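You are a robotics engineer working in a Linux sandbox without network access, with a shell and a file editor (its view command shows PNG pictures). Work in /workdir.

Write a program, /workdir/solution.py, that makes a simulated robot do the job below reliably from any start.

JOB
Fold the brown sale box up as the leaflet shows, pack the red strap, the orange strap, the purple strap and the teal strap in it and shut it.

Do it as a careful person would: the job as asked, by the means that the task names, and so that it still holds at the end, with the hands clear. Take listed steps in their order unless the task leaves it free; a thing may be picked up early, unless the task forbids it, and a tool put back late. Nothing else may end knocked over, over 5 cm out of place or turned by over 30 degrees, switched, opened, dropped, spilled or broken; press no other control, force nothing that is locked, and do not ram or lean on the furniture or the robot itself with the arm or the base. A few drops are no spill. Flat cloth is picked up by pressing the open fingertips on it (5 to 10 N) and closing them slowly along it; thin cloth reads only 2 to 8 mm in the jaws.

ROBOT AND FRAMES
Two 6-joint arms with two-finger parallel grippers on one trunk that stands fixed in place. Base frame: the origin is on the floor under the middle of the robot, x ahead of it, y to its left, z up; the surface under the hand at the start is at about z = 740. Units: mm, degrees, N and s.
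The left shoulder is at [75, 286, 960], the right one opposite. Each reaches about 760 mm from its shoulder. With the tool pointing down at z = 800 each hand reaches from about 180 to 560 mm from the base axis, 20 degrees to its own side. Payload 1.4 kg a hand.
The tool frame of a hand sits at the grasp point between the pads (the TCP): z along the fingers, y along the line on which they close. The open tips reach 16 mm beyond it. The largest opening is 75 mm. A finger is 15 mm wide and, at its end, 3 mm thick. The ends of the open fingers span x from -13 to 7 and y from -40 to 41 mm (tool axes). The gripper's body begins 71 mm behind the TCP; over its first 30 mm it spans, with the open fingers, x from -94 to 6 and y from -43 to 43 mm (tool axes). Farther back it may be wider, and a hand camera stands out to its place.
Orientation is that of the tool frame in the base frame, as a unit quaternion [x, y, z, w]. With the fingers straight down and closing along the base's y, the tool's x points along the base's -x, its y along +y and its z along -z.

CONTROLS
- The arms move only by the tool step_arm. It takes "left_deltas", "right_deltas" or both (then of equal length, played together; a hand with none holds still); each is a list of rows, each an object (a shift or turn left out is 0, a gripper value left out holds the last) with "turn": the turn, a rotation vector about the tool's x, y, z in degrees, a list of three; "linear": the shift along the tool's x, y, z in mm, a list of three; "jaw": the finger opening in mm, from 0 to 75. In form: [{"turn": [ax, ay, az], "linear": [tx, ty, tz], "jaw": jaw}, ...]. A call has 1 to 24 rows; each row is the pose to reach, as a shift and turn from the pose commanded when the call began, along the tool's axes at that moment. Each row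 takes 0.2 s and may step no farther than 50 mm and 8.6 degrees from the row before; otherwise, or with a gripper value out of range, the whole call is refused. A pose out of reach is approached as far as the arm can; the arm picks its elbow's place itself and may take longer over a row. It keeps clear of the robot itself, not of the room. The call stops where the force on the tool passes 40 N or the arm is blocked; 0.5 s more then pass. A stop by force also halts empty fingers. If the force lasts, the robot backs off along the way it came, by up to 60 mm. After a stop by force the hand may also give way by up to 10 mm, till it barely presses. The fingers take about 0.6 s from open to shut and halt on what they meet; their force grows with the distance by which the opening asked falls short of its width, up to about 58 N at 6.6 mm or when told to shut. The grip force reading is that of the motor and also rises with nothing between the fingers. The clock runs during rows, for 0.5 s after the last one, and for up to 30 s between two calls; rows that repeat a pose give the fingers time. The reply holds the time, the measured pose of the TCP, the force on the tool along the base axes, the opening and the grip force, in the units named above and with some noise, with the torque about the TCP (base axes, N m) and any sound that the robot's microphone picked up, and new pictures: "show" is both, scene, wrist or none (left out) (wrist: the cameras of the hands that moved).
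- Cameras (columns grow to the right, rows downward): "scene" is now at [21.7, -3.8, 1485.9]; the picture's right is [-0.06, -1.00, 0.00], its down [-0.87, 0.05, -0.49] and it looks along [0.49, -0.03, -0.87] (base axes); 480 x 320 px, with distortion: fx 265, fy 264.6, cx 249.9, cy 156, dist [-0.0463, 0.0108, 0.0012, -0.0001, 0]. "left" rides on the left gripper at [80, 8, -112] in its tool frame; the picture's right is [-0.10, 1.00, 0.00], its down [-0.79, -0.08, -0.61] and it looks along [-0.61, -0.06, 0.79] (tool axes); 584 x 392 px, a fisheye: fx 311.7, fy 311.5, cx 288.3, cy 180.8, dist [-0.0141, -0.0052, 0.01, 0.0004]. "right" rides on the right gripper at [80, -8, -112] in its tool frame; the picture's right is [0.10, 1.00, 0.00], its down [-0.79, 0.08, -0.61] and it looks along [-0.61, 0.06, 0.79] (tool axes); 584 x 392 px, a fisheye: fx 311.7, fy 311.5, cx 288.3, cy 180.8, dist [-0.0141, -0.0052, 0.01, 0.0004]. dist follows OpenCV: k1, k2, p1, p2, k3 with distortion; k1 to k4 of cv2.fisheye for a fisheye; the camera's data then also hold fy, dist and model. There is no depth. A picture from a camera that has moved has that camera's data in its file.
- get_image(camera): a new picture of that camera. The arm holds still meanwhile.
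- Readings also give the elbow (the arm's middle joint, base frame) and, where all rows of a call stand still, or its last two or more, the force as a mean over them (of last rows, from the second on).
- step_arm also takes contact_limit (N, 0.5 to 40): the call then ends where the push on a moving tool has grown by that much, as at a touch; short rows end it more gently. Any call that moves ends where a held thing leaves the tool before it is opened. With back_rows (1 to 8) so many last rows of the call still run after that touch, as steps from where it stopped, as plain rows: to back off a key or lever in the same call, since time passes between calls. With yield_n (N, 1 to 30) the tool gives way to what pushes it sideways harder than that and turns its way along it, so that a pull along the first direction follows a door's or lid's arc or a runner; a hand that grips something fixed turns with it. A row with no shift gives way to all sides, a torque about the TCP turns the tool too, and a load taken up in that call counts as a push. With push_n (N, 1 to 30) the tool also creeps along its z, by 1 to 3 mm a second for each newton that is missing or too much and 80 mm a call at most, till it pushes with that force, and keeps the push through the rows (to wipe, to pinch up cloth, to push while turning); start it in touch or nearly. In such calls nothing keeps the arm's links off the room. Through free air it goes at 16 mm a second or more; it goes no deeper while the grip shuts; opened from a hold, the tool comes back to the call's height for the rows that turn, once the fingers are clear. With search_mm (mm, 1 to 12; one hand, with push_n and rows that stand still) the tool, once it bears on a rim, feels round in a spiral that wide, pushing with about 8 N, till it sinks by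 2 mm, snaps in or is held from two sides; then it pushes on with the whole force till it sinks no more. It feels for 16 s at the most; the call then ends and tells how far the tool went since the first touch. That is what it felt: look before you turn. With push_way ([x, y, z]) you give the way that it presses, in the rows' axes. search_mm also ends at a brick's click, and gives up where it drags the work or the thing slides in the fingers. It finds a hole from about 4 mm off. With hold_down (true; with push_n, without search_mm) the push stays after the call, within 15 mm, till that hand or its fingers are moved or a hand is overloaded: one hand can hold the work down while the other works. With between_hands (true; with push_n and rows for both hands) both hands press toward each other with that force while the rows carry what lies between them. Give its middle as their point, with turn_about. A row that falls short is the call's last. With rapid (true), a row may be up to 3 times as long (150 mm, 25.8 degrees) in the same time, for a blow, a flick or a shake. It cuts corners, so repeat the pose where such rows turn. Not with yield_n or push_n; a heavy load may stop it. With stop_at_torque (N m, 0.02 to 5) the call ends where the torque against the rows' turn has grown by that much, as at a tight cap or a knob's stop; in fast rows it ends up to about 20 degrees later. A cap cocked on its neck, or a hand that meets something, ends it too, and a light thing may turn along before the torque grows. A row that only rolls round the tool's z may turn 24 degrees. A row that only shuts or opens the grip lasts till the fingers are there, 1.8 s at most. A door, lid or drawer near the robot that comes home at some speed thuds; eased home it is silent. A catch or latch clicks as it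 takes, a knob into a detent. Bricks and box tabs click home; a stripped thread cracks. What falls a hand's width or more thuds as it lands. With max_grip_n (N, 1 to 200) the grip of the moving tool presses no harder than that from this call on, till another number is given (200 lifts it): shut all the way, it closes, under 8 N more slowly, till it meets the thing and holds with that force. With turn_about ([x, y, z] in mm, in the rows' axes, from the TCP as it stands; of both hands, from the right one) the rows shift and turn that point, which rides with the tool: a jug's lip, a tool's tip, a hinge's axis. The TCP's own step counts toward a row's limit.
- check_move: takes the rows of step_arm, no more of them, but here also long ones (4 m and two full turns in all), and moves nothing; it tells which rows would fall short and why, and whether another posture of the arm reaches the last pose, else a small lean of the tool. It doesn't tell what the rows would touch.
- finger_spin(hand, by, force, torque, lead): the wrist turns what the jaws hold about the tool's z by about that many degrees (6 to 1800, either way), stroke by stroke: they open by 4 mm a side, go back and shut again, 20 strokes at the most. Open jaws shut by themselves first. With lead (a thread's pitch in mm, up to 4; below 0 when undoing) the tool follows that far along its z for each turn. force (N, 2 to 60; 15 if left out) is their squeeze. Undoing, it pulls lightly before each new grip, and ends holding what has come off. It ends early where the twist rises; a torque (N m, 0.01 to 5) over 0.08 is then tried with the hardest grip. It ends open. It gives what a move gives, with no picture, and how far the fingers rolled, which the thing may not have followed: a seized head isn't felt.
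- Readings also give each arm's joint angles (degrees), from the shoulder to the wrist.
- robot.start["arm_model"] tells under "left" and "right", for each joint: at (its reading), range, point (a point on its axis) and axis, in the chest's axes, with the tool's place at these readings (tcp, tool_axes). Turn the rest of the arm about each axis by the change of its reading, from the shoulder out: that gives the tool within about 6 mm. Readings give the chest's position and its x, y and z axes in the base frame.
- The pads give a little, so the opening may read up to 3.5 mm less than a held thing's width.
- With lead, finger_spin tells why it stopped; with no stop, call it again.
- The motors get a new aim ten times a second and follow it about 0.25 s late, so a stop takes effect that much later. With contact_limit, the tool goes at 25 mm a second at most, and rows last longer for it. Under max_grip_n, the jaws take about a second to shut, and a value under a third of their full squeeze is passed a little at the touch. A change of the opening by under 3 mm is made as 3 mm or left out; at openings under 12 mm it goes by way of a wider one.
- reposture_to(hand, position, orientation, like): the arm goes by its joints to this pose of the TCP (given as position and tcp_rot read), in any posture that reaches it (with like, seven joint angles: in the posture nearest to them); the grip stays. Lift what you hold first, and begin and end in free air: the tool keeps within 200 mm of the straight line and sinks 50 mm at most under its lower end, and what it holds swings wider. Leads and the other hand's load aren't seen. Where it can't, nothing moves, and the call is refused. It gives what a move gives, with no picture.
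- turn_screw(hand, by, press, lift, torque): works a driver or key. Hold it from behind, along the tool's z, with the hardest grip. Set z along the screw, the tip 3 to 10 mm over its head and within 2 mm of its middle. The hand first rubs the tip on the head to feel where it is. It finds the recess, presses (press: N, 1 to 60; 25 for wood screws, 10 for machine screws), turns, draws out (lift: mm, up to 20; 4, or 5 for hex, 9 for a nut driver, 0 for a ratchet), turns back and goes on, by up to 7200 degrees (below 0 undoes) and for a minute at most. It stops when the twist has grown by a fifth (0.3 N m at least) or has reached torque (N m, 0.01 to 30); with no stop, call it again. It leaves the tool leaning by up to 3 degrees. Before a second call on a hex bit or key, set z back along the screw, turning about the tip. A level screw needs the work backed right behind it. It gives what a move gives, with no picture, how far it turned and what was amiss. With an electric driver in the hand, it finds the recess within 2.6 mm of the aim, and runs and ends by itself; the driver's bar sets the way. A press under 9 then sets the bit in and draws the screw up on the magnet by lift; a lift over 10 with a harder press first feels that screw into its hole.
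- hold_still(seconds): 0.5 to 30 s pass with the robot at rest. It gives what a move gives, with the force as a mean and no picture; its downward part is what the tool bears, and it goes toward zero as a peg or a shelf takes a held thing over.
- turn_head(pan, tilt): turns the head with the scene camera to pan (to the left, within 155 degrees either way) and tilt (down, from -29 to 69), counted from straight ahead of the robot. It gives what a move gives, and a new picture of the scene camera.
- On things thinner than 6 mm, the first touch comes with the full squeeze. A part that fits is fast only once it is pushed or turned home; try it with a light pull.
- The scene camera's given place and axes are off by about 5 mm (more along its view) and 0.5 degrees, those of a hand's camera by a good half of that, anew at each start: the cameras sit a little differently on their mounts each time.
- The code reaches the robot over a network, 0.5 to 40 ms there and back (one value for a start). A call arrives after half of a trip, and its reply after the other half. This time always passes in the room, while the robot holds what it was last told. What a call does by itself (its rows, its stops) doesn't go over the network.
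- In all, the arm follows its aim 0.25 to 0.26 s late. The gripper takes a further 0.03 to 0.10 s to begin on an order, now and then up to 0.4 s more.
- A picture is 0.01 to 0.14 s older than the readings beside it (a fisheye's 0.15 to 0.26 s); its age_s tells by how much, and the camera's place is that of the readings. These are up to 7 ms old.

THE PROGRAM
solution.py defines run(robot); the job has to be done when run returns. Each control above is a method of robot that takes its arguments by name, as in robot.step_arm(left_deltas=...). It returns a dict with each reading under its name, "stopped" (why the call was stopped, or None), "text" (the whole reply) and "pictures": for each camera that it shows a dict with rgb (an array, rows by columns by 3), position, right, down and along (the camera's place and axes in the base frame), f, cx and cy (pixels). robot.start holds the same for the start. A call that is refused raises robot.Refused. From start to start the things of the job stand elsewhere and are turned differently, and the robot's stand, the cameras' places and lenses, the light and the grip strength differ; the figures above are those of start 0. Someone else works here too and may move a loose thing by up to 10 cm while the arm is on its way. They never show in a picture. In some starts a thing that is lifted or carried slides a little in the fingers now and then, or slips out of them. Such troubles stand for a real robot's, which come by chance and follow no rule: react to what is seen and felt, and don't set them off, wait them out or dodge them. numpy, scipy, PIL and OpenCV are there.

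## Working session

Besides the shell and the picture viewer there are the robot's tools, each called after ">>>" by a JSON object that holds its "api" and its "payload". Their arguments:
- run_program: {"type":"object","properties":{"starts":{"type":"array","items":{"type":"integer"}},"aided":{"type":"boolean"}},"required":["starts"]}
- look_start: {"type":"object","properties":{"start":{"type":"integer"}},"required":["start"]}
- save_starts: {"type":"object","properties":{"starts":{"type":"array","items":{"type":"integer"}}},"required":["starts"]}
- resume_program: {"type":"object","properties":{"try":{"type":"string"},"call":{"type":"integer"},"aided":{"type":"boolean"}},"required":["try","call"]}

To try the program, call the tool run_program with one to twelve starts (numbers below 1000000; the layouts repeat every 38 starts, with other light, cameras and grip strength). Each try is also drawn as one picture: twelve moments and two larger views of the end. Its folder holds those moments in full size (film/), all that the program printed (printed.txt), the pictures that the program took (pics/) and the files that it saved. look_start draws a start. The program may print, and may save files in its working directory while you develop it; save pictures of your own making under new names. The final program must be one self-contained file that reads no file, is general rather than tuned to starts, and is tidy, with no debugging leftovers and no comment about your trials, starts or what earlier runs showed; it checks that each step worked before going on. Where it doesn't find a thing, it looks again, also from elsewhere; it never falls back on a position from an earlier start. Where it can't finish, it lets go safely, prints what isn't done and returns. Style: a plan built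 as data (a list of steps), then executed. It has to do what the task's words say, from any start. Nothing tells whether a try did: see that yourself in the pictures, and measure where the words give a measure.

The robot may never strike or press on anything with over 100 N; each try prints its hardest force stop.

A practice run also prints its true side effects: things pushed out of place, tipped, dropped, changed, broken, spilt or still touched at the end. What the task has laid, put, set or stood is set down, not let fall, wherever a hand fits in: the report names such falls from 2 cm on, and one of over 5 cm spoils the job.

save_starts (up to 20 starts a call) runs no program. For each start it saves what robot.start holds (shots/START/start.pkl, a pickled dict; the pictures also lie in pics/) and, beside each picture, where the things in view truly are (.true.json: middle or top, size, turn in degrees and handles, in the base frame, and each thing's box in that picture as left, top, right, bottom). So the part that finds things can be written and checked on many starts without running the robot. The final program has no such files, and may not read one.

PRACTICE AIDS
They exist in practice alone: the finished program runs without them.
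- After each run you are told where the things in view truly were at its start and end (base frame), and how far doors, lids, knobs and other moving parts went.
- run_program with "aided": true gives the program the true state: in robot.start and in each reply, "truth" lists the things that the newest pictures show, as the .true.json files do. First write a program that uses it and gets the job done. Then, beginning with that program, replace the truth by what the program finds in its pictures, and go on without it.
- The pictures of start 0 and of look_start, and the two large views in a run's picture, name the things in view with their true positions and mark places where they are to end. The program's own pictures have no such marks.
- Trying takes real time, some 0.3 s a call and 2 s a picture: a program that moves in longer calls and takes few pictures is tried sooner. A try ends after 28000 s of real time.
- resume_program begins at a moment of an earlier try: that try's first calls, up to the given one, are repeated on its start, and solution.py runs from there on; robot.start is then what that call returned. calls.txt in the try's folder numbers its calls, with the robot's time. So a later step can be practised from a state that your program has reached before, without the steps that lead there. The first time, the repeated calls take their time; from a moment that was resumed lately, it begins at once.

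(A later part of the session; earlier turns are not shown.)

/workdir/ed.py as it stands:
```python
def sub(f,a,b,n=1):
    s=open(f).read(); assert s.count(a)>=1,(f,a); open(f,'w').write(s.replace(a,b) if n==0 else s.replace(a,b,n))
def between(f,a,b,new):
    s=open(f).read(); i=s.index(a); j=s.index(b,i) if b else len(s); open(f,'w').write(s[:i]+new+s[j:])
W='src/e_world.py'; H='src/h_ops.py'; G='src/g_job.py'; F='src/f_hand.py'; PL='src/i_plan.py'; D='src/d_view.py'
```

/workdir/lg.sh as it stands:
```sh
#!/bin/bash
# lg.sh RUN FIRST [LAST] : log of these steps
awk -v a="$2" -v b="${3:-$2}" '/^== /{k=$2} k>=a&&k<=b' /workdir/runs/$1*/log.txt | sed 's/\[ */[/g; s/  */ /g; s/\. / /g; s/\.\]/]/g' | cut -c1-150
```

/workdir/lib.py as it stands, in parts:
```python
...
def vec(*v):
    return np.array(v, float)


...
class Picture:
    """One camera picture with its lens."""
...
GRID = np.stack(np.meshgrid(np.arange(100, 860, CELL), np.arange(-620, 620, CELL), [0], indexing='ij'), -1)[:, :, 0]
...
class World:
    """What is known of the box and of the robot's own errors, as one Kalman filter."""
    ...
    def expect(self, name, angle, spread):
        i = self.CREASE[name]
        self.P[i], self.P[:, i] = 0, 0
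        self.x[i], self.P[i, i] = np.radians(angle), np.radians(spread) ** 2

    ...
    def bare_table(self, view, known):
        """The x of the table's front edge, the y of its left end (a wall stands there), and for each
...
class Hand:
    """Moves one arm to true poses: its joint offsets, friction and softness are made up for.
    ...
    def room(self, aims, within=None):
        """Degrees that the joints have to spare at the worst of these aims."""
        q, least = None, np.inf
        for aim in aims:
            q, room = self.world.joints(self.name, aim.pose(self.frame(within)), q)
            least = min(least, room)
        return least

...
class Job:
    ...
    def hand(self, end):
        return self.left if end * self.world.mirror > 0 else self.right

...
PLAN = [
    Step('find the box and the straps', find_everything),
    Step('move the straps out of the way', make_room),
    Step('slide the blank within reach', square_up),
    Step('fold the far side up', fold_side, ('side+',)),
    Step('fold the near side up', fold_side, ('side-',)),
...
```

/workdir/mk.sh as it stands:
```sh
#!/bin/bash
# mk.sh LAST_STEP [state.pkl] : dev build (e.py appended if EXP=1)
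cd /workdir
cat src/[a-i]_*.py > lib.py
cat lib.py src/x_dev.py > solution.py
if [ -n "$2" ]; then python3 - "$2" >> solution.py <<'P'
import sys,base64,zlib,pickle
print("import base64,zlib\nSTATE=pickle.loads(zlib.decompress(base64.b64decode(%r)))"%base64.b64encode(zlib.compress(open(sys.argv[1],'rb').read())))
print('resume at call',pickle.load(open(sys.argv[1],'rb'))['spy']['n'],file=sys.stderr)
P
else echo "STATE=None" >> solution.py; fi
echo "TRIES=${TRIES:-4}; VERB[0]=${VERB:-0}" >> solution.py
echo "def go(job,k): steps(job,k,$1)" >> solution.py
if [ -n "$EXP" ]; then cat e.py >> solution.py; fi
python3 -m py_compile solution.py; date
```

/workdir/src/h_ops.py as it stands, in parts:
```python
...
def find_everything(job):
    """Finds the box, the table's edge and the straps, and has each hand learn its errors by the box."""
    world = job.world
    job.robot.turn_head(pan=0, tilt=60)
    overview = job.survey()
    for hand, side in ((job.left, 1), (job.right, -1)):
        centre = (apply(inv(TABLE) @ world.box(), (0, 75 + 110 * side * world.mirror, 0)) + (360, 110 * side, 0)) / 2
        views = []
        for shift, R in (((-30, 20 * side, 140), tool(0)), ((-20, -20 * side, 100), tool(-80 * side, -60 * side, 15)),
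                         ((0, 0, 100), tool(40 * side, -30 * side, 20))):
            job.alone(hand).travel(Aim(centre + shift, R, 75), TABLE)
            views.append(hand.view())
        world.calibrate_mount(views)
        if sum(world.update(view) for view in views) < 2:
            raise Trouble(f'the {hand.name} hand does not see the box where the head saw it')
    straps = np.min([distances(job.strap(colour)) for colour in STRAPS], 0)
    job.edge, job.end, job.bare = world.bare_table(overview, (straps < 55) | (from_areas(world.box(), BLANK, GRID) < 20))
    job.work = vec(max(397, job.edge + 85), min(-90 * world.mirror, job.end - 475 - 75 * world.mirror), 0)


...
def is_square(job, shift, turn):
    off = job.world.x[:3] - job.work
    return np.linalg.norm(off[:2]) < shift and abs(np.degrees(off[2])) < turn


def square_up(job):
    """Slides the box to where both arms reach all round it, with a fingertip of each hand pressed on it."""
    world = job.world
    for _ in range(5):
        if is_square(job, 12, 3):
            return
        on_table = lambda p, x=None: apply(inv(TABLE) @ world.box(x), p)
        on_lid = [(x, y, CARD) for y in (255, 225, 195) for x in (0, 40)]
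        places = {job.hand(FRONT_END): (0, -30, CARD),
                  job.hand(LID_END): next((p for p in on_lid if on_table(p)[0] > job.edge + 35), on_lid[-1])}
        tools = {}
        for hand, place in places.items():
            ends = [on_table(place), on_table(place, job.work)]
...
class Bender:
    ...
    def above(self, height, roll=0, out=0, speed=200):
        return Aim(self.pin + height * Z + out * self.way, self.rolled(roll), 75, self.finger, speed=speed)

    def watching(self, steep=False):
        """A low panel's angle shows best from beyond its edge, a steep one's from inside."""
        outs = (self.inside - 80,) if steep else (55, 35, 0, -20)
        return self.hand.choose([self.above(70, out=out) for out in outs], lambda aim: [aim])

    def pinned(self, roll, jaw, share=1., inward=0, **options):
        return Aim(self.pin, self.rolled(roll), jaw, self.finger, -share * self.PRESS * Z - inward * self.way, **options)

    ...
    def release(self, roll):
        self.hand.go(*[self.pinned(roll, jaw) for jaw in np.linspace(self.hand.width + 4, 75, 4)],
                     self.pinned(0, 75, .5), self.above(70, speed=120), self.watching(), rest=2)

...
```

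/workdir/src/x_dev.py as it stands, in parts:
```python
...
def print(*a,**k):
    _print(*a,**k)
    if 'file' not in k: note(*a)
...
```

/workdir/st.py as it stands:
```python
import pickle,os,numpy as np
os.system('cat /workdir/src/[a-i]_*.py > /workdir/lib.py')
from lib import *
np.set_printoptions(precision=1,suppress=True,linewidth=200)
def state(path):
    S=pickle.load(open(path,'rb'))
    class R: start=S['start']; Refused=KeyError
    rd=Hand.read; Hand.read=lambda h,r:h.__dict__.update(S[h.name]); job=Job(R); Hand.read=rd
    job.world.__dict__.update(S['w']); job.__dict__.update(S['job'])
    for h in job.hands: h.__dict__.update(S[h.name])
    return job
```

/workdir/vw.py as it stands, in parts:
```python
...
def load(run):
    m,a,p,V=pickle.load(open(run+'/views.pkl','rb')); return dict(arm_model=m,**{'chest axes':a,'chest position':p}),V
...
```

```bash
cd /workdir && cat > dry.py <<'E'
"""kinematic dry run: least room per step for given work places"""
import sys; from st import *
import lib
least={}
def fake_play(rows,**o):
    for h in rows: h.q=h.goal; h.sent=h.goal; h.width=np.clip(h.jaw,0,75) if not h.carries else 50; h.clicks=1
lib.play=fake_play
_j=World.joints; cur=[None]; inrows=[0]
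_rows=Hand.rows
def rows(h,aims,within=None,rest=3,exact=True):
    inrows[0]=exact
    try: return _rows(h,aims,within,rest,exact)
    finally: inrows[0]=0
Hand.rows=rows
def joints(w,hand,T,q=None,firm=200):
    o=_j(w,hand,T,q,firm)
    if inrows[0] and o[1]<least.get(cur[0],(99,))[0]:
        f=sys._getframe(); names=[]
        while f: names.append((f.f_code.co_name,f.f_lineno)); f=f.f_back
        least[cur[0]]=(o[1],hand[0],[n for n in names if n[0] not in('joints','rows','go','<module>','<lambda>','<listcomp>','run1')][0][0],np.degrees(o[0]).round().astype(int))
    return o
World.joints=joints; Hand.settle=lambda *a,**k:None
def run1(path,x,y,mirror,yaw=0):
    job=state(path); w=job.world; w.mirror=mirror; w.x[:3]=x,y*mirror,np.radians(yaw); job.work=w.x[:3].copy(); least.clear()
    job.look=lambda h:None; job.survey=lambda:None; lib.flap_is_out=lambda *a:False
    for h in job.hands: h.post=None
    seqs={3:[0,28,57,81,87],4:[0,24,45,76,84,88],5:[0,20],6:[-14,60,90],7:[-14,60,90],8:[-14,60,90],9:[-14,60,90],10:[88,88],11:[88,88],12:[0,89],13:[0,28,57,80,88],14:[0,28,57,80,88],15:[0,28,45],16:[0,17,17,38],21:[38,0,38,90,91,90,91]}
    for k,seq in seqs.items():
        it=iter(seq)
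        def angle(name):
            a=next(it); w.expect(name,a,1); return a
        job.angle=angle; cur[0]=k
        if k==21: w.expect('flap',88,1)
        try: PLAN[k].action(job,*PLAN[k].arguments)
        except Trouble as t:
            print('   trouble',k,t); 
    print(path[5:16],x,y,mirror,yaw,' | '.join('%d:%.0f%s %s'%(k,v[0],v[1],v[2]) for k,v in least.items() if v[0]<3))
if __name__=='__main__':
    for path in ('runs/116_start24/s03.pkl','runs/116_start17/s03.pkl'):
        for x,y,m in ((397,-90,1),(443,-90,1),(443,-90,-1),(420,-125,1)): run1(path,x,y,m)
E
time python3 dry.py
```

```text
116_start24 397 -90 1 0 5:2l travel | 6:3l tuck_ear | 16:2l travel | 21:2l travel
   trouble 3 the right hand does not reach that far
   trouble 6 the left hand does not reach that far
   trouble 8 the right hand does not reach that far
116_start24 443 -90 1 0 3:-8r come_down | 5:2l travel | 13:2l lay_over | 14:-7l release | 16:1l raise_back | 21:2l travel
   trouble 3 the left hand does not reach that far
   trouble 6 the right hand does not reach that far
   trouble 8 the left hand does not reach that far
116_start24 443 -90 -1 0 3:-10l come_down | 8:2l travel | 12:2l travel | 13:2l travel | 14:-1r release
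116_start24 420 -125 1 0 5:2l travel | 13:-1l lay_over | 14:-0l release | 16:-3l raise_back | 21:2l travel
116_start17 397 -90 1 0 
116_start17 443 -90 1 0 3:-6r release | 14:-1l release
   trouble 3 the left hand does not reach that far
   trouble 6 the right hand does not reach that far
   trouble 8 the left hand does not reach that far
116_start17 443 -90 -1 0 3:-9l come_down | 14:-1r release
116_start17 420 -125 1 0 
real	0m13.366s
user	0m13.492s
sys	0m0.049s
```

```bash
cd /workdir && ls shots | wc -l; cat > t15.py <<'E'
from st import *
import json,glob
out=[]
for s in range(38):
    try: S=pickle.load(open(f'shots/{s}/start.pkl','rb'))
    except FileNotFoundError: continue
    w=World(S); P=Picture(S['pictures']['scene']); t=[t for t in json.load(open(glob.glob(f'shots/{s}/pics/*scene.true.json')[0])) if t['name']=='brown sale box']
    if not t: continue
    w.x[:2]=t[0]['centre'][:2]; w.x[0]+=20
    e,end,_=w.bare_table(P,np.zeros(GRID.shape[:2],bool)); out.append('%d:%d/%d(%d)'%(s,e,end,t[0]['centre'][0]))
print(*out)
E
python3 t15.py
```

```text
38Traceback (most recent call last):
  File "/workdir/t15.py", line 7, in <module>
    w=World(S); P=Picture(S['pictures']['scene']); t=[t for t in json.load(open(glob.glob(f'shots/{s}/pics/*scene.true.json')[0])) if t['name']=='brown sale box']
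                                                                                                                                      ~^^^^^^^^
TypeError: string indices must be integers, not 'str'
```

```bash
cd /workdir && cat lay.py | head -20; sed -i "s/t=\[t for t in json.load(open(glob.glob(f'shots\/{s}\/pics\/\*scene.true.json')\[0\])) if t\['name'\]=='brown sale box'\]/t=json.load(open(glob.glob(f'shots\/{s}\/pics\/*scene.true.json')[0])); t=[t for t in t['things'] if t['name']=='brown sale box']/" t15.py; python3 t15.py
```

```text
from lib import *
import glob
import json
def things(s):
    o={}
    for f in glob.glob(f'shots/{s}/pics/*.true.json'):
        t=json.load(open(f))
        for x in t['things']: o[x['name']]=x
    return o
if __name__=='__main__':
    t=json.load(open('shots/4/pics/000_scene.true.json')); print([k for k in t])
    ims=[]
    for s in range(38):
        T=things(s); im=np.full((200,300,3),255,np.uint8)
        px=lambda p:np.round(np.c_[150-np.asarray(p)[...,1].ravel()/4,220-np.asarray(p)[...,0].ravel()/4]).astype(np.int32)
        b=T['brown sale box']; B=frame(rot(Z,b['yaw']),(*b['centre'][:2],0))
        for n in NAMES: cv2.fillPoly(im,[px(apply(B,[(*c,0) for c in PANELS[n][3]]))],(90,140,190) if n!='base' else (40,80,130))
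        C=frame(rot(Z,0 if abs(b['yaw'])<90 else 180),(np.clip(b['centre'][0]-50,385,460),b['centre'][1],0))
        for n in NAMES: cv2.polylines(im,[px(apply(C,[(*c,0) for c in PANELS[n][3]]))],True,(0,160,0))
        for n,c in (('red',(0,0,220)),('orange',(0,140,255)),('purple',(160,0,130)),('teal',(140,140,0))): cv2.circle(im,tuple(map(int,px(T[n+' strap']['centre'])[0])),6,c,-1)
0:256/425(386) 1:304/425(390) 2:307/425(443) 3:202/425(320) 4:214/425(377) 5:214/425(366) 6:241/425(388) 7:298/425(454) 8:205/425(349) 9:304/457(515) 10:301/425(486) 11:343/425(486) 12:343/425(493) 13:211/425(345) 14:301/425(473) 15:247/425(439) 16:304/425(417) 17:316/425(501) 18:250/425(433) 19:211/425(386) 20:313/425(457) 21:301/425(485) 22:304/425(503) 23:304/454(454) 24:358/425(487) 25:304/425(427) 26:304/425(469) 27:304/425(437) 28:208/425(429) 29:205/541(331) 30:310/425(505) 31:304/425(485) 32:259/425(410) 33:250/425(490) 34:262/425(436) 35:193/425(359) 36:310/425(417) 37:247/425(364)
```

```bash
cd /workdir && cat > e1.py <<'E'
from ed import *
sub(H,"vec(max(397, job.edge + 85), ","vec(np.clip(job.edge + 85, 397, 420), ")
sub(H,"if is_square(job, 12, 3):","if is_square(job, 11, 3):")
E
python3 e1.py; sed -i 's/for x,y,m in .*: run1/for x,y,m in ((431,-90,1),(431,-80,-1),(386,-135,1),(386,-80,-1)): run1/' dry.py; python3 dry.py; ./mk.sh 21
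```

```text
116_start24 431 -90 1 0 3:-5r release | 5:2l travel | 16:2l travel | 21:2l travel
   trouble 3 the left hand does not reach that far
   trouble 6 the right hand does not reach that far
   trouble 8 the left hand does not reach that far
116_start24 431 -80 -1 0 3:-9l release | 8:2l travel | 12:2l travel | 13:2l travel
116_start24 386 -135 1 0 5:2l travel | 16:-0l raise_back | 21:2l travel
116_start24 386 -80 -1 0 3:2l travel | 8:2l travel | 12:2l travel | 13:2l travel
116_start17 431 -90 1 0 3:-2r release
   trouble 3 the left hand does not reach that far
   trouble 6 the right hand does not reach that far
   trouble 8 the left hand does not reach that far
116_start17 431 -80 -1 0 3:-8l release
116_start17 386 -135 1 0 
116_start17 386 -80 -1 0 
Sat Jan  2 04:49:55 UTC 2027
```

```bash
cd /workdir && cat > t16.py <<'E'
from dry import *
_c=Hand.choose
def ch(h,options,aims_for,within=None):
    if cur[0] in (6,8):
        best=max((h.room(aims_for(o),within),i) for i,o in enumerate(options)); A=aims_for(options[best[1]])
        print('  ',cur[0],h.name,np.round(best,1),[round(h.room([a]),1) for a in A])
    return _c(h,options,aims_for,within)
Hand.choose=ch
for x,y,m in ((431,-80,1),(431,-100,1),(431,-80,-1),(420,-80,-1),(410,-80,-1)): run1('runs/116_start24/s03.pkl',x,y,m)
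E
python3 t16.py
```

```text
   6 left [25.4 15. ] [np.float64(34.1), np.float64(28.9), np.float64(36.1), np.float64(25.4), np.float64(32.4)]
   8 right [33. 14.] [np.float64(33.0), np.float64(46.6), np.float64(37.9), np.float64(39.0), np.float64(35.8)]
116_start24 431 -80 1 0 3:-8r release | 5:2l travel | 16:2l travel | 21:2l travel
   6 left [23.3 15. ] [np.float64(34.5), np.float64(26.3), np.float64(33.6), np.float64(23.3), np.float64(30.0)]
   8 right [32.3 13. ] [np.float64(32.3), np.float64(42.7), np.float64(36.8), np.float64(35.1), np.float64(35.0)]
116_start24 431 -100 1 0 3:-2r release | 5:2l travel | 6:-1l tuck_ear | 13:3l lay_over | 14:1l release | 16:1l raise_back | 21:2l travel
   trouble 3 the left hand does not reach that far
   6 right [-7.5 12. ] [np.float64(-6.9), np.float64(6.0), np.float64(-7.4), np.float64(4.4), np.float64(-5.4)]
   trouble 6 the right hand does not reach that far
   8 left [-8.4  8. ] [np.float64(-8.4), np.float64(27.8), np.float64(-7.7), np.float64(22.6), np.float64(-5.0)]
   trouble 8 the left hand does not reach that far
116_start24 431 -80 -1 0 3:-9l release | 8:2l travel | 12:2l travel | 13:2l travel
   6 right [25. 15.] [np.float64(36.7), np.float64(28.4), np.float64(35.8), np.float64(25.0), np.float64(32.1)]
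   8 left [28.2 13. ] [np.float64(28.2), np.float64(39.2), np.float64(32.8), np.float64(32.0), np.float64(30.6)]
116_start24 420 -80 -1 0 3:-8l release | 8:2l travel | 12:2l travel | 13:2l travel
   6 right [24.4 15. ] [np.float64(36.4), np.float64(27.8), np.float64(35.4), np.float64(24.4), np.float64(31.6)]
   8 left [30. 13.] [np.float64(30.0), np.float64(39.2), np.float64(34.8), np.float64(31.9), np.float64(32.4)]
116_start24 410 -80 -1 0 3:1l release | 8:2l travel | 12:2l travel | 13:2l travel
```

```bash
cd /workdir && cat > e1.py <<'E'
from ed import *
sub(H,"self.pinned(0, 75, .5), self.above(70, speed=120), self.watching(), rest=2)","self.pinned(0, 75, .5), self.above(65, 8, speed=120), self.watching(), rest=2)")
E
python3 e1.py; python3 dry.py; ./mk.sh 21
```

```text
116_start24 431 -90 1 0 3:-2r come_down | 5:2l travel | 16:2l travel | 21:2l travel
116_start24 431 -80 -1 0 3:-7l come_down | 8:2l travel | 12:2l travel | 13:2l travel
116_start24 386 -135 1 0 5:2l travel | 16:-0l raise_back | 21:2l travel
116_start24 386 -80 -1 0 3:2l travel | 8:2l travel | 12:2l travel | 13:2l travel
116_start17 431 -90 1 0 3:-1r come_down
116_start17 431 -80 -1 0 3:-5l come_down
116_start17 386 -135 1 0 
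116_start17 386 -80 -1 0 
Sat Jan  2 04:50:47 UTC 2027
```

>>> {"api": "run_program", "payload": {"starts": [20,24,35,17,21,11], "aided": true}}

```text
start 20: the program ran to its end; ended at 1018 s after 495 calls; force stops 0; side effects: none; picture: runs/117_start20/film.png
truly, at the start (base frame, mm): brown sale box middle [457.0, -46.0, 741.0], turned -20.0 degrees; red strap middle [448.0, 363.0, 750.0], turned 138.0 degrees; brown sale box inside top [458.0, -44.0, 743.0], turned -20.0 degrees; orange strap middle [757.0, 245.0, 750.0], turned -19.0 degrees; purple strap middle [382.0, -309.0, 750.0], turned -39.0 degrees; teal strap middle [638.0, -192.0, 750.0], turned -96.0 degrees; brown sale box left back ear middle [395.0, 94.0, 741.0], turned to 0.0 degrees (shut 90.0, open 0.0); brown sale box left side middle [357.0, -10.0, 741.0], turned to 0.0 degrees (shut 90.0, open 0.0); brown sale box left lid wing middle [441.0, 194.0, 741.0], turned to 0.0 degrees (shut 90.0, open 0.0); brown sale box back wall middle [495.0, 59.0, 741.0], turned to -0.0 degrees (shut 90.0, open 0.0); brown sale box lid middle [530.0, 159.0, 741.0], turned to 0.0 degrees (shut 90.0, open 0.0); blue cable middle [420.0, -555.0, 743.0]; brown sale box left front ear middle [320.0, -116.0, 741.0], turned to -0.0 degrees (shut 90.0, open 0.0); red cable middle [417.0, -644.0, 743.0]; brown sale box front wall middle [420.0, -151.0, 741.0], turned to -0.0 degrees (shut 90.0, open 0.0); brown sale box lid flap middle [565.0, 254.0, 741.0], turned to 0.0 degrees (shut 90.0, open 0.0)
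truly, at the end (base frame, mm): brown sale box middle [384.0, -100.0, 741.0], turned 1.0 degrees; red strap middle [412.0, -67.0, 753.0], turned 81.0 degrees; brown sale box inside top [384.0, -98.0, 743.0], turned 1.0 degrees; orange strap middle [413.0, -130.0, 753.0], turned -48.0 degrees; purple strap middle [353.0, -131.0, 753.0], turned 10.0 degrees; teal strap middle [352.0, -69.0, 753.0], turned -61.0 degrees; brown sale box left front ear middle [333.0, -184.0, 766.0], turned to 89.6 degrees (shut 90.0, open 0.0); brown sale box wall top middle [385.0, -183.0, 790.0], turned to 94.3 degrees (shut 90.0, open 0.0); brown sale box front wall middle [385.0, -186.0, 766.0], turned to 89.4 degrees (shut 90.0, open 0.0); brown sale box inner wall middle [385.0, -179.0, 766.0], turned to 84.8 degrees (shut 90.0, open 0.0); brown sale box left side middle [303.0, -101.0, 766.0], turned to 89.7 degrees (shut 90.0, open 0.0); brown sale box left lid wing middle [307.0, -98.0, 768.0], turned to 87.8 degrees (shut 90.0, open 0.0); brown sale box lid middle [384.0, -95.0, 787.0], turned to 91.9 degrees (shut 90.0, open 0.0); blue cable middle [420.0, -555.0, 743.0]; brown sale box right lid wing middle [460.0, -97.0, 768.0], turned to 94.2 degrees (shut 90.0, open 0.0); brown sale box left back ear middle [329.0, -17.0, 766.0], turned to 90.1 degrees (shut 90.0, open 0.0)
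truly, parts that move: brown sale box left back ear turns from 90 (shut) to 0 (open) degrees: 0 at the start, -35.5 to 172 on the way, 90.1 at the end; brown sale box left side turns from 90 (shut) to 0 (open) degrees: 0 at the start, 0 to 151.2 on the way, 89.7 at the end; brown sale box left lid wing turns from 90 (shut) to 0 (open) degrees: 0 at the start, 0 to 92 on the way, 87.8 at the end; brown sale box back wall turns from 90 (shut) to 0 (open) degrees: -0 at the start, -0.1 to 90.5 on the way, 89.5 at the end; brown sale box lid turns from 90 (shut) to 0 (open) degrees: 0 at the start, -1.1 to 91.9 on the way, 91.9 at the end; brown sale box left front ear turns from 90 (shut) to 0 (open) degrees: -0 at the start, -35.2 to 166.1 on the way, 89.6 at the end; brown sale box front wall turns from 90 (shut) to 0 (open) degrees: -0 at the start, -0.1 to 90.7 on the way, 89.4 at the end; brown sale box lid flap turns from 90 (shut) to 0 (open) degrees: 0 at the start, 0 to 161.5 on the way, 90.1 at the end
Trouble in "pack the orange strap": the orange strap does not lie in its corner

start 24: the program ran to its end; ended at 1220 s after 613 calls; force stops 2, the hardest at 44 N; side effects: luggage orange is still touched; picture: runs/117_start24/film.png
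truly, at the start (base frame, mm): brown sale box middle [487.0, 45.0, 741.0], turned -11.0 degrees; red strap middle [723.0, 442.0, 750.0], turned -10.0 degrees; brown sale box inside top [487.0, 47.0, 743.0], turned -11.0 degrees; orange strap middle [560.0, 458.0, 750.0], turned 11.0 degrees; purple strap middle [464.0, -203.0, 750.0], turned 115.0 degrees; teal strap middle [616.0, -372.0, 750.0], turned 121.0 degrees; brown sale box left back ear middle [403.0, 173.0, 741.0], turned to 0.0 degrees (shut 90.0, open 0.0); brown sale box left side middle [382.0, 65.0, 741.0], turned to 0.0 degrees (shut 90.0, open 0.0); brown sale box left lid wing middle [433.0, 280.0, 741.0], turned to 0.0 degrees (shut 90.0, open 0.0); brown sale box back wall middle [507.0, 155.0, 741.0], turned to -0.0 degrees (shut 90.0, open 0.0); brown sale box left front ear middle [362.0, -46.0, 741.0], turned to -0.0 degrees (shut 90.0, open 0.0); brown sale box lid middle [527.0, 259.0, 741.0], turned to 0.0 degrees (shut 90.0, open 0.0); brown sale box inner wall middle [456.0, -119.0, 741.0], turned to 0.0 degrees (shut 90.0, open 0.0); brown sale box wall top middle [461.0, -92.0, 741.0], turned to -0.0 degrees (shut 90.0, open 0.0); brown sale box front wall middle [466.0, -64.0, 741.0], turned to -0.0 degrees (shut 90.0, open 0.0); brown sale box right back ear middle [611.0, 135.0, 741.0], turned to 0.0 degrees (shut 90.0, open 0.0)
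truly, at the end (base frame, mm): brown sale box middle [405.0, -88.0, 741.0], turned 3.0 degrees; red strap middle [438.0, -54.0, 753.0], turned 0.0 degrees; brown sale box inside top [405.0, -87.0, 743.0], turned 3.0 degrees; orange strap middle [410.0, -32.0, 768.0], turned 38.0 degrees; purple strap middle [548.0, -295.0, 750.0], turned 102.0 degrees; teal strap middle [545.0, -384.0, 750.0], turned 119.0 degrees; brown sale box right back ear middle [455.0, -2.0, 766.0], turned to 88.0 degrees (shut 90.0, open 0.0); brown sale box back wall middle [400.0, 18.0, 757.0], turned to 37.5 degrees (shut 90.0, open 0.0); brown sale box left back ear middle [347.0, -9.0, 766.0], turned to 92.9 degrees (shut 90.0, open 0.0); brown sale box right side middle [487.0, -85.0, 766.0], turned to 89.1 degrees (shut 90.0, open 0.0); brown sale box left side middle [323.0, -92.0, 766.0], turned to 89.1 degrees (shut 90.0, open 0.0); brown sale box lid middle [396.0, 102.0, 821.0], turned to -0.5 degrees (shut 90.0, open 0.0); brown sale box inner wall middle [408.0, -168.0, 767.0], turned to 90.7 degrees (shut 90.0, open 0.0); brown sale box wall top middle [408.0, -172.0, 791.0], turned to 88.4 degrees (shut 90.0, open 0.0); brown sale box front wall middle [409.0, -175.0, 766.0], turned to 89.4 degrees (shut 90.0, open 0.0); brown sale box right lid wing middle [475.0, 97.0, 838.0], turned to 86.5 degrees (shut 90.0, open 0.0)
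truly, parts that move: brown sale box left back ear turns from 90 (shut) to 0 (open) degrees: 0 at the start, -28.9 to 172 on the way, 92.9 at the end; brown sale box left side turns from 90 (shut) to 0 (open) degrees: 0 at the start, 0 to 149.3 on the way, 89.1 at the end; brown sale box left lid wing turns from 90 (shut) to 0 (open) degrees: 0 at the start, 0 to 101.3 on the way, 49.6 at the end; brown sale box back wall turns from 90 (shut) to 0 (open) degrees: -0 at the start, -0.1 to 89.1 on the way, 37.5 at the end; brown sale box left front ear turns from 90 (shut) to 0 (open) degrees: -0 at the start, -28.7 to 166.5 on the way, 89.6 at the end; brown sale box lid turns from 90 (shut) to 0 (open) degrees: 0 at the start, -0.9 to 9.4 on the way, -0.5 at the end; brown sale box inner wall turns from 90 (shut) to 0 (open) degrees: 0 at the start, 0 to 104.5 on the way, 90.7 at the end; brown sale box wall top turns from 90 (shut) to 0 (open) degrees: -0 at the start, -0 to 97.1 on the way, 88.4 at the end
Trouble in "crease the flap": stopped in row 3 (left hand): the force on the tool passed its limit at 44 N (the readings are from after the stop); the commanded pose is now the measured one
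Trouble in "crease the near wing": stopped in row 11 (left hand): the force on the tool passed its limit at 42 N (the readings are from after the stop); the commanded pose is now the measured one
Trouble in "pack the orange strap": the orange strap is not where it was
Trouble in "pack the orange strap": the orange strap is not in the fingers
Trouble in "pack the orange strap": the orange strap is not in the fingers
Trouble in "pack the orange strap": the orange strap is not in the fingers
FAILED 18 pack the orange strap

start 35: the program ran to its end; ended at 141 s after 82 calls; force stops 0; side effects: none; picture: runs/117_start35/film.png
truly, at the start (base frame, mm): brown sale box middle [359.0, -207.0, 741.0], turned -24.0 degrees; red strap middle [407.0, 330.0, 750.0], turned -36.0 degrees; brown sale box inside top [359.0, -205.0, 743.0], turned -24.0 degrees; orange strap middle [370.0, 227.0, 750.0], turned 174.0 degrees; purple strap middle [328.0, -476.0, 750.0], turned 69.0 degrees; teal strap middle [503.0, -508.0, 750.0], turned -18.0 degrees; brown sale box left lid wing middle [361.0, 34.0, 741.0], turned to 0.0 degrees (shut 90.0, open 0.0); brown sale box left back ear middle [307.0, -62.0, 741.0], turned to 0.0 degrees (shut 90.0, open 0.0); brown sale box front wall middle [313.0, -308.0, 741.0], turned to -0.0 degrees (shut 90.0, open 0.0); brown sale box lid middle [447.0, -8.0, 741.0], turned to 0.0 degrees (shut 90.0, open 0.0); brown sale box wall top middle [302.0, -334.0, 741.0], turned to -0.0 degrees (shut 90.0, open 0.0); brown sale box left front ear middle [216.0, -266.0, 741.0], turned to -0.0 degrees (shut 90.0, open 0.0); brown sale box back wall middle [404.0, -105.0, 741.0], turned to -0.0 degrees (shut 90.0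, open 0.0); brown sale box inner wall middle [291.0, -359.0, 741.0], turned to 0.0 degrees (shut 90.0, open 0.0); brown sale box left side middle [262.0, -163.0, 741.0], turned to 0.0 degrees (shut 90.0, open 0.0); brown sale box lid flap middle [489.0, 84.0, 741.0], turned to 0.0 degrees (shut 90.0, open 0.0)
truly, at the end (base frame, mm): brown sale box middle [359.0, -207.0, 741.0], turned -24.0 degrees; red strap middle [415.0, 301.0, 750.0], turned -42.0 degrees; brown sale box inside top [359.0, -205.0, 743.0], turned -24.0 degrees; orange strap middle [507.0, 270.0, 750.0], turned -176.0 degrees; purple strap middle [328.0, -476.0, 750.0], turned 69.0 degrees; teal strap middle [503.0, -508.0, 750.0], turned -18.0 degrees; brown sale box inner wall middle [291.0, -359.0, 741.0], turned to 0.0 degrees (shut 90.0, open 0.0); brown sale box wall top middle [302.0, -334.0, 741.0], turned to -0.0 degrees (shut 90.0, open 0.0); brown sale box front wall middle [313.0, -308.0, 741.0], turned to -0.0 degrees (shut 90.0, open 0.0); brown sale box right front ear middle [410.0, -353.0, 741.0], turned to -0.0 degrees (shut 90.0, open 0.0); brown sale box left front ear middle [216.0, -266.0, 741.0], turned to -0.0 degrees (shut 90.0, open 0.0); blue cable middle [319.0, -655.0, 743.0]; blue plug middle [414.0, -632.0, 747.0], turned -90.0 degrees; brown sale box right side middle [456.0, -250.0, 741.0], turned to 0.0 degrees (shut 90.0, open 0.0); blue plug middle [420.0, -678.0, 747.0], turned -90.0 degrees; brown sale box left side middle [262.0, -163.0, 741.0], turned to 0.0 degrees (shut 90.0, open 0.0)
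truly, parts that move: brown sale box left lid wing turns from 90 (shut) to 0 (open) degrees: 0 at the start, 0 to 0 on the way, 0 at the end; brown sale box left back ear turns from 90 (shut) to 0 (open) degrees: 0 at the start, 0 to 0 on the way, 0 at the end; brown sale box front wall turns from 90 (shut) to 0 (open) degrees: -0 at the start, -0 to -0 on the way, -0 at the end; brown sale box lid turns from 90 (shut) to 0 (open) degrees: 0 at the start, 0 to 0 on the way, 0 at the end; brown sale box wall top turns from 90 (shut) to 0 (open) degrees: -0 at the start, -0 to -0 on the way, -0 at the end; brown sale box left front ear turns from 90 (shut) to 0 (open) degrees: -0 at the start, -0 to -0 on the way, -0 at the end; brown sale box back wall turns from 90 (shut) to 0 (open) degrees: -0 at the start, -0 to -0 on the way, -0 at the end; brown sale box inner wall turns from 90 (shut) to 0 (open) degrees: 0 at the start, 0 to 0 on the way, 0 at the end
Trouble in "move the straps out of the way": right hand out of reach, approached as far as the arm can: row 13 (row 13: the arm would meet the robot's body; short by 4.0 mm and 1.0 degrees)
Trouble in "move the straps out of the way": right hand out of reach, approached as far as the arm can: row 13 (row 13: the arm would meet the robot's body; short by 4.0 mm and 1.0 degrees)
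Trouble in "move the straps out of the way": right hand out of reach, approached as far as the arm can: row 15 (row 15: the arm would meet the robot's body; short by 4.0 mm and 1.0 degrees)
Trouble in "move the straps out of the way": right hand out of reach, approached as far as the arm can: row 14 (row 14: the arm would meet the robot's body; short by 4.0 mm and 1.0 degrees)
FAILED 1 move the straps out of the way

start 17: the program ran to its end; ended at 1062 s after 504 calls; force stops 0; side effects: none; picture: runs/117_start17/film.png
truly, at the start (base frame, mm): brown sale box middle [501.0, 134.0, 741.0], turned -164.0 degrees; red strap middle [417.0, 419.0, 750.0], turned -169.0 degrees; brown sale box inside top [502.0, 132.0, 743.0], turned -164.0 degrees; orange strap middle [476.0, 519.0, 750.0], turned 162.0 degrees; purple strap middle [387.0, -116.0, 750.0], turned -96.0 degrees; teal strap middle [512.0, -293.0, 750.0], turned 137.0 degrees; brown sale box right front ear middle [369.0, 214.0, 741.0], turned to -0.0 degrees (shut 90.0, open 0.0); blue cable middle [420.0, -505.0, 743.0]; brown sale box right side middle [399.0, 105.0, 741.0], turned to 0.0 degrees (shut 90.0, open 0.0); brown sale box wall top middle [464.0, 268.0, 741.0], turned to -0.0 degrees (shut 90.0, open 0.0); brown sale box front wall middle [471.0, 241.0, 741.0], turned to -0.0 degrees (shut 90.0, open 0.0); brown sale box inner wall middle [456.0, 295.0, 741.0], turned to 0.0 degrees (shut 90.0, open 0.0); blue plug middle [515.0, -482.0, 747.0], turned -90.0 degrees; red cable middle [417.0, -594.0, 743.0]; blue plug middle [521.0, -527.0, 747.0], turned -90.0 degrees; brown sale box right back ear middle [429.0, -1.0, 741.0], turned to 0.0 degrees (shut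 90.0, open 0.0)
truly, at the end (base frame, mm): brown sale box middle [409.0, 123.0, 741.0], turned 179.0 degrees; red strap middle [434.0, 159.0, 753.0], turned 118.0 degrees; brown sale box inside top [409.0, 121.0, 743.0], turned 179.0 degrees; orange strap middle [375.0, 156.0, 753.0], turned 87.0 degrees; purple strap middle [435.0, 92.0, 753.0], turned -80.0 degrees; teal strap middle [379.0, 92.0, 753.0], turned 180.0 degrees; brown sale box wall top middle [410.0, 207.0, 790.0], turned to 91.0 degrees (shut 90.0, open 0.0); brown sale box front wall middle [410.0, 210.0, 766.0], turned to 89.4 degrees (shut 90.0, open 0.0); brown sale box inner wall middle [410.0, 203.0, 766.0], turned to 88.2 degrees (shut 90.0, open 0.0); brown sale box lid flap middle [410.0, 200.0, 764.0], turned to 88.3 degrees (shut 90.0, open 0.0); brown sale box right side middle [327.0, 124.0, 766.0], turned to 89.5 degrees (shut 90.0, open 0.0); brown sale box right lid wing middle [331.0, 122.0, 768.0], turned to 87.8 degrees (shut 90.0, open 0.0); brown sale box lid middle [409.0, 118.0, 787.0], turned to 91.9 degrees (shut 90.0, open 0.0); blue cable middle [420.0, -505.0, 743.0]; brown sale box right back ear middle [354.0, 42.0, 766.0], turned to 92.6 degrees (shut 90.0, open 0.0); blue plug middle [515.0, -482.0, 747.0], turned -90.0 degrees
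truly, parts that move: brown sale box right front ear turns from 90 (shut) to 0 (open) degrees: -0 at the start, -32.5 to 165.9 on the way, 89.6 at the end; brown sale box right side turns from 90 (shut) to 0 (open) degrees: 0 at the start, 0 to 150.5 on the way, 89.5 at the end; brown sale box wall top turns from 90 (shut) to 0 (open) degrees: -0 at the start, -0 to 97.6 on the way, 91 at the end; brown sale box front wall turns from 90 (shut) to 0 (open) degrees: -0 at the start, -0.3 to 90.7 on the way, 89.4 at the end; brown sale box inner wall turns from 90 (shut) to 0 (open) degrees: 0 at the start, 0 to 106.3 on the way, 88.2 at the end; brown sale box right back ear turns from 90 (shut) to 0 (open) degrees: 0 at the start, -32.9 to 172 on the way, 92.6 at the end; brown sale box right lid wing turns from 90 (shut) to 0 (open) degrees: 0 at the start, 0 to 102.9 on the way, 87.8 at the end; brown sale box back wall turns from 90 (shut) to 0 (open) degrees: -0 at the start, -0.1 to 90.5 on the way, 90.5 at the end
Trouble in "crease the far wing": the box has slid away
Trouble in "shut the lid": the lid has sprung open

start 21: the program ran to its end; ended at 1106 s after 530 calls; force stops 1, the hardest at 40 N; side effects: none; picture: runs/117_start21/film.png
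truly, at the start (base frame, mm): brown sale box middle [485.0, -72.0, 741.0], turned 31.0 degrees; red strap middle [459.0, 422.0, 750.0], turned -65.0 degrees; brown sale box inside top [484.0, -71.0, 743.0], turned 31.0 degrees; orange strap middle [515.0, 270.0, 750.0], turned 42.0 degrees; purple strap middle [674.0, -304.0, 750.0], turned 94.0 degrees; teal strap middle [484.0, -355.0, 750.0], turned -177.0 degrees; brown sale box left side middle [394.0, -128.0, 741.0], turned to 0.0 degrees (shut 90.0, open 0.0); brown sale box left back ear middle [337.0, -33.0, 741.0], turned to 0.0 degrees (shut 90.0, open 0.0); brown sale box left lid wing middle [288.0, 66.0, 741.0], turned to 0.0 degrees (shut 90.0, open 0.0); brown sale box lid middle [372.0, 113.0, 741.0], turned to 0.0 degrees (shut 90.0, open 0.0); brown sale box lid flap middle [319.0, 200.0, 741.0], turned to 0.0 degrees (shut 90.0, open 0.0); brown sale box back wall middle [427.0, 23.0, 741.0], turned to -0.0 degrees (shut 90.0, open 0.0); brown sale box left front ear middle [452.0, -224.0, 741.0], turned to -0.0 degrees (shut 90.0, open 0.0); brown sale box right lid wing middle [452.0, 166.0, 741.0], turned to 0.0 degrees (shut 90.0, open 0.0); brown sale box front wall middle [542.0, -168.0, 741.0], turned to -0.0 degrees (shut 90.0, open 0.0); brown sale box right back ear middle [518.0, 77.0, 741.0], turned to 0.0 degrees (shut 90.0, open 0.0)
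truly, at the end (base frame, mm): brown sale box middle [396.0, -124.0, 741.0], turned 6.0 degrees; red strap middle [421.0, -91.0, 753.0], turned -119.0 degrees; brown sale box inside top [396.0, -123.0, 743.0], turned 6.0 degrees; orange strap middle [360.0, -97.0, 753.0], turned 6.0 degrees; purple strap middle [424.0, -151.0, 753.0], turned 150.0 degrees; brown sale box left front ear middle [353.0, -213.0, 766.0], turned to 89.6 degrees (shut 90.0, open 0.0); brown sale box wall top middle [405.0, -208.0, 790.0], turned to 90.6 degrees (shut 90.0, open 0.0); brown sale box front wall middle [405.0, -211.0, 766.0], turned to 89.4 degrees (shut 90.0, open 0.0); brown sale box inner wall middle [404.0, -204.0, 766.0], turned to 88.5 degrees (shut 90.0, open 0.0); brown sale box left side middle [315.0, -133.0, 766.0], turned to 89.7 degrees (shut 90.0, open 0.0); brown sale box left lid wing middle [319.0, -129.0, 768.0], turned to 87.8 degrees (shut 90.0, open 0.0); brown sale box lid middle [396.0, -119.0, 787.0], turned to 93.1 degrees (shut 90.0, open 0.0); blue cable middle [419.0, -555.0, 743.0]; brown sale box left back ear middle [334.0, -49.0, 766.0], turned to 94.1 degrees (shut 90.0, open 0.0); brown sale box right lid wing middle [470.0, -114.0, 768.0], turned to 96.9 degrees (shut 90.0, open 0.0); brown sale box right side middle [478.0, -116.0, 766.0], turned to 89.5 degrees (shut 90.0, open 0.0)
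truly, parts that move: brown sale box left side turns from 90 (shut) to 0 (open) degrees: 0 at the start, 0 to 150.7 on the way, 89.7 at the end; brown sale box left back ear turns from 90 (shut) to 0 (open) degrees: 0 at the start, -33.7 to 172 on the way, 94.1 at the end; brown sale box left lid wing turns from 90 (shut) to 0 (open) degrees: 0 at the start, 0 to 106.1 on the way, 87.8 at the end; brown sale box lid turns from 90 (shut) to 0 (open) degrees: 0 at the start, -2.4 to 93.1 on the way, 93.1 at the end; brown sale box lid flap turns from 90 (shut) to 0 (open) degrees: 0 at the start, 0 to 159.8 on the way, 89.6 at the end; brown sale box back wall turns from 90 (shut) to 0 (open) degrees: -0 at the start, -0.1 to 90.5 on the way, 89.1 at the end; brown sale box left front ear turns from 90 (shut) to 0 (open) degrees: -0 at the start, -33.4 to 166.1 on the way, 89.6 at the end; brown sale box right lid wing turns from 90 (shut) to 0 (open) degrees: 0 at the start, 0 to 172 on the way, 96.9 at the end
Trouble in "fold the far side up": stopped in row 4 (right hand): the force on the tool passed its limit at 40 N (the readings are from after the stop); the commanded pose is now the measured one
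Trouble in "fold the back wall up": left hand out of reach, approached as far as the arm can: row 12 (row 12: the arm would meet the other arm; short by 4.0 mm and 1.0 degrees)
Trouble in "shut the lid": the lid has sprung open
Trouble in "shut the lid": the lid has sprung open

start 11: the program ran to its end; ended at 1090 s after 537 calls; force stops 0; side effects: none; picture: runs/117_start11/film.png
truly, at the start (base frame, mm): brown sale box middle [486.0, -75.0, 741.0], turned 37.0 degrees; red strap middle [436.0, 296.0, 750.0], turned 56.0 degrees; brown sale box inside top [485.0, -74.0, 743.0], turned 37.0 degrees; orange strap middle [615.0, 188.0, 750.0], turned -107.0 degrees; purple strap middle [410.0, -418.0, 750.0], turned 24.0 degrees; teal strap middle [507.0, -389.0, 750.0], turned 2.0 degrees; brown sale box lid middle [356.0, 99.0, 741.0], turned to -0.0 degrees (shut 90.0, open 0.0); brown sale box left lid wing middle [277.0, 44.0, 741.0], turned to 0.0 degrees (shut 90.0, open 0.0); brown sale box lid flap middle [295.0, 180.0, 741.0], turned to 0.0 degrees (shut 90.0, open 0.0); brown sale box back wall middle [419.0, 14.0, 741.0], turned to -0.0 degrees (shut 90.0, open 0.0); brown sale box left back ear middle [335.0, -50.0, 741.0], turned to 0.0 degrees (shut 90.0, open 0.0); brown sale box left side middle [401.0, -139.0, 741.0], turned to 0.0 degrees (shut 90.0, open 0.0); brown sale box right lid wing middle [431.0, 159.0, 741.0], turned to 0.0 degrees (shut 90.0, open 0.0); brown sale box left front ear middle [468.0, -229.0, 741.0], turned to -0.0 degrees (shut 90.0, open 0.0); brown sale box right back ear middle [505.0, 77.0, 741.0], turned to 0.0 degrees (shut 90.0, open 0.0); brown sale box front wall middle [552.0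, -164.0, 741.0], turned to -0.0 degrees (shut 90.0, open 0.0)
truly, at the end (base frame, mm): brown sale box middle [421.0, -161.0, 741.0], turned 5.0 degrees; red strap middle [444.0, -126.0, 753.0], turned 15.0 degrees; brown sale box inside top [421.0, -159.0, 743.0], turned 5.0 degrees; orange strap middle [388.0, -133.0, 753.0], turned -133.0 degrees; purple strap middle [449.0, -188.0, 753.0], turned 92.0 degrees; brown sale box wall top middle [428.0, -244.0, 791.0], turned to 90.5 degrees (shut 90.0, open 0.0); brown sale box left side middle [339.0, -168.0, 766.0], turned to 89.6 degrees (shut 90.0, open 0.0); brown sale box left lid wing middle [343.0, -165.0, 768.0], turned to 87.8 degrees (shut 90.0, open 0.0); brown sale box front wall middle [428.0, -248.0, 766.0], turned to 89.4 degrees (shut 90.0, open 0.0); brown sale box inner wall middle [427.0, -240.0, 766.0], turned to 88.7 degrees (shut 90.0, open 0.0); brown sale box lid middle [420.0, -156.0, 787.0], turned to 92.0 degrees (shut 90.0, open 0.0); brown sale box left back ear middle [360.0, -84.0, 766.0], turned to 93.3 degrees (shut 90.0, open 0.0); brown sale box right lid wing middle [496.0, -153.0, 768.0], turned to 95.3 degrees (shut 90.0, open 0.0); brown sale box back wall middle [414.0, -75.0, 766.0], turned to 90.5 degrees (shut 90.0, open 0.0); brown sale box right side middle [502.0, -154.0, 766.0], turned to 89.5 degrees (shut 90.0, open 0.0); brown sale box right back ear middle [468.0, -74.0, 766.0], turned to 90.0 degrees (shut 90.0, open 0.0)
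truly, parts that move: brown sale box lid turns from 90 (shut) to 0 (open) degrees: -0 at the start, -0.7 to 92 on the way, 92 at the end; brown sale box left lid wing turns from 90 (shut) to 0 (open) degrees: 0 at the start, 0 to 97.6 on the way, 87.8 at the end; brown sale box lid flap turns from 90 (shut) to 0 (open) degrees: 0 at the start, 0 to 172 on the way, 97.8 at the end; brown sale box back wall turns from 90 (shut) to 0 (open) degrees: -0 at the start, -0.2 to 90.5 on the way, 90.5 at the end; brown sale box left back ear turns from 90 (shut) to 0 (open) degrees: 0 at the start, -32.4 to 172 on the way, 93.3 at the end; brown sale box left side turns from 90 (shut) to 0 (open) degrees: 0 at the start, 0 to 150.3 on the way, 89.6 at the end; brown sale box right lid wing turns from 90 (shut) to 0 (open) degrees: 0 at the start, 0 to 172 on the way, 95.3 at the end; brown sale box left front ear turns from 90 (shut) to 0 (open) degrees: -0 at the start, -32.1 to 165.5 on the way, 89.6 at the end
Trouble in "pack the orange strap": the orange strap is not in the fingers
```

```bash
cd /workdir && for s in 20 17 21 11; do echo "#### $s"; ./lg.sh 117_start$s 21 22 | awk '/ L 6[0-9]/{f=1} f' ; done
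```

```text
#### 20
 483 l d[-0.8 16.1 -10.5] F[-6 7 2] w62 g2 L 61
 484 l d[0.4 -0.2 0.8] F[-4 4 0] w62 g0 W- 88 L 60
 485 r d[-0.7 -0.7 1.3] F[0 -0 -1] w0 g0 box+4-39-1° B 90
 487 r d[-0.3 -2.4 -0.2] F[1 -2 2] w0 g0 box+4-13+0° L 62 FL 128
 489 r d[-0.8 -1.6 -0.6] F[0 2 -2] w0 g0 box+4-12+0° L 80 FL 95
 491 l d[-2.5 2.9 -5.1] F[-2 -0 10] w62 g0 box+3-12+0° L 92 FL 90
 v69 s 1.00/1.00 box [395.7 -90.2 1.5] err [11.7 9.8 0.5] B 89(90) L 90(92) | off: T 88(94) I 90(85)
== 22 | call 495 t1018
#### 17
 476 r d[1.6 15.4 -9.3] F[-5 6 1] w62 g2 L 63
 477 r d[-2.5 0.8 -1.4] F[-7 4 -0] w62 g0 W- 87 L 61
 478 l d[-1.1 -0.1 -0.4] F[1 1 -2] w0 g11 box+2+36+0° B 88 L 53
 480 l d[-0.7 -2.1 -2 ] F[-0 -1 1] w0 g11 box+5+37+1° FL 128
 482 l d[-1 -1 -3.5] F[-1 1 -1] w0 g11 box+5+36+1° L 75 FL 88
 484 r d[-2.2 -6.9 18.7] F[-2 4 16] w62 g0 box+6+38+1° B 90 FL 90
 485 r d[-4.1 -0.8 -3.2] F[-1 2 -2] w62 g0 box+6+39+1° FL 88
 v75 s 0.40 FAIL box [399.2 83.2 -2.1] err [-10.8 -42.8 -2.1] B ?(90) L ?(75) 
 v76 s 0.91/1.00 box [407.5 122 -1.1] err [-2.5 -4 -1.1] B 94(90) L 72(75) 
Trouble in "shut the lid": the lid has sprung open
 v77 s 0.99 box [407.5 122.1 -1.2] err [-2.5 -3.9 -1.2] 
 496 l d[0.3 -3.3 -0.8] F[0 -1 1] w0 g20 FL 101
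 498 l d[1.2 -1 0.3] F[2 -1 0] w0 g20 L 85 FL 93
 500 r d[-5.4 3.6 -6.2] F[-0 1 10] w63 g0 box-1-3-1° L 92 FL 89
 v78 s 1.00/1.00 box [405.2 120.8 -1.6] err [-3.8 -2.2 -0.6] B 101(90) L 77(92) 
== 22 | call 504 t1062
#### 21
 491 l d[2.3 13 -7.4] F[-4 6 2] w62 g1 L 62
 492 l d[-2.3 0.5 -0.8] F[-5 5 0] w62 g0 W- 87
 493 r d[0.9 0.4 0.5] F[-0 -1 -2] w0 g0 box+3-36+0° L 55 B 90
 494 l d[0.4 1.7 -3.6] F[2 0 -1] w62 g0 box+3-36+0° BE+ 90
 495 r d[-1 -3.1 -2.1] F[1 -2 1] w0 g0 box+3-36+0° FL 138
 497 r d[-0.3 -0.9 -2.6] F[-4 3 0] w0 g0 box+3-35+0° L 76 FL 90
 499 l d[2.9 -5.7 20.2] F[-1 3 16] w62 g0 box+5-40+0° 
 500 l d[-2.3 0.3 -2.8] F[0 1 -3] w62 g0 box+6-41+0° L 73
 v72 s 0.39 FAIL box [393.3 -90.8 4.7] err [-4.7 36.2 -1.3] B ?(89) L ?(72) 
 v73 s 0.89/1.00 box [398.8 -131.9 4.9] err [0.8 -4.9 -1.1] B 90(89) L 71(72) 
Trouble in "shut the lid": the lid has sprung open
 v74 s 1.00 box [398.9 -132.1 4.9] err [0.9 -5.1 -1.1] 
 511 r d[-1.9 -1.8 -3.3] F[1 -2 -0] w0 g45 FL 97
 513 r d[-2.8 0.7 0.1] F[1 -1 0] w0 g44 L 88 FL 91
 515 l d[-2.2 4.3 -5.1] F[-2 2 9] w63 g0 box-2+3+0° L 93
 v75 s 0.99/0.98 box [397.7 -129.8 5.3] err [1.7 -5.8 -0.7] B 92(89) L 83(93) 
Trouble in "shut the lid": the lid has sprung open
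 v76 s 1.00 box [397.7 -129.9 5.3] err [1.7 -5.9 -0.7] | off: L 83(93)
 526 l d[-1 2.8 -5.2] F[-0 0 8] w63 g0 
 v77 s 1.00/1.00 box [397.3 -129.9 5 ] err [1.3 -5.9 -1 ] B 98(89) L 80(93) 
== 22 | call 530 t1106
#### 11
 525 l d[2.7 15.4 -8.1] F[-6 6 0] w63 g2 L 62
 526 l d[-0 3.8 -3.3] F[-7 6 -1] w62 g0 B 90
 529 r d[0.2 -4.1 -1 ] F[2 -2 1] w0 g0 box+5-33+1° L 60 FL 137 B 88
 531 r d[0.3 -0.3 -0.6] F[-6 4 1] w0 g0 box+5-33+1° L 80 FL 98
 533 l d[-0.8 3.1 -4.4] F[0 -2 9] w62 g0 box+5-32+1° L 92 B 90
 v73 s 0.99/0.98 box [424.1 -158.2 3.8] err [3.1 2.8 -1.2] B 95(90) L 84(92) | off: FL 90(98)
== 22 | call 537 t1090
```

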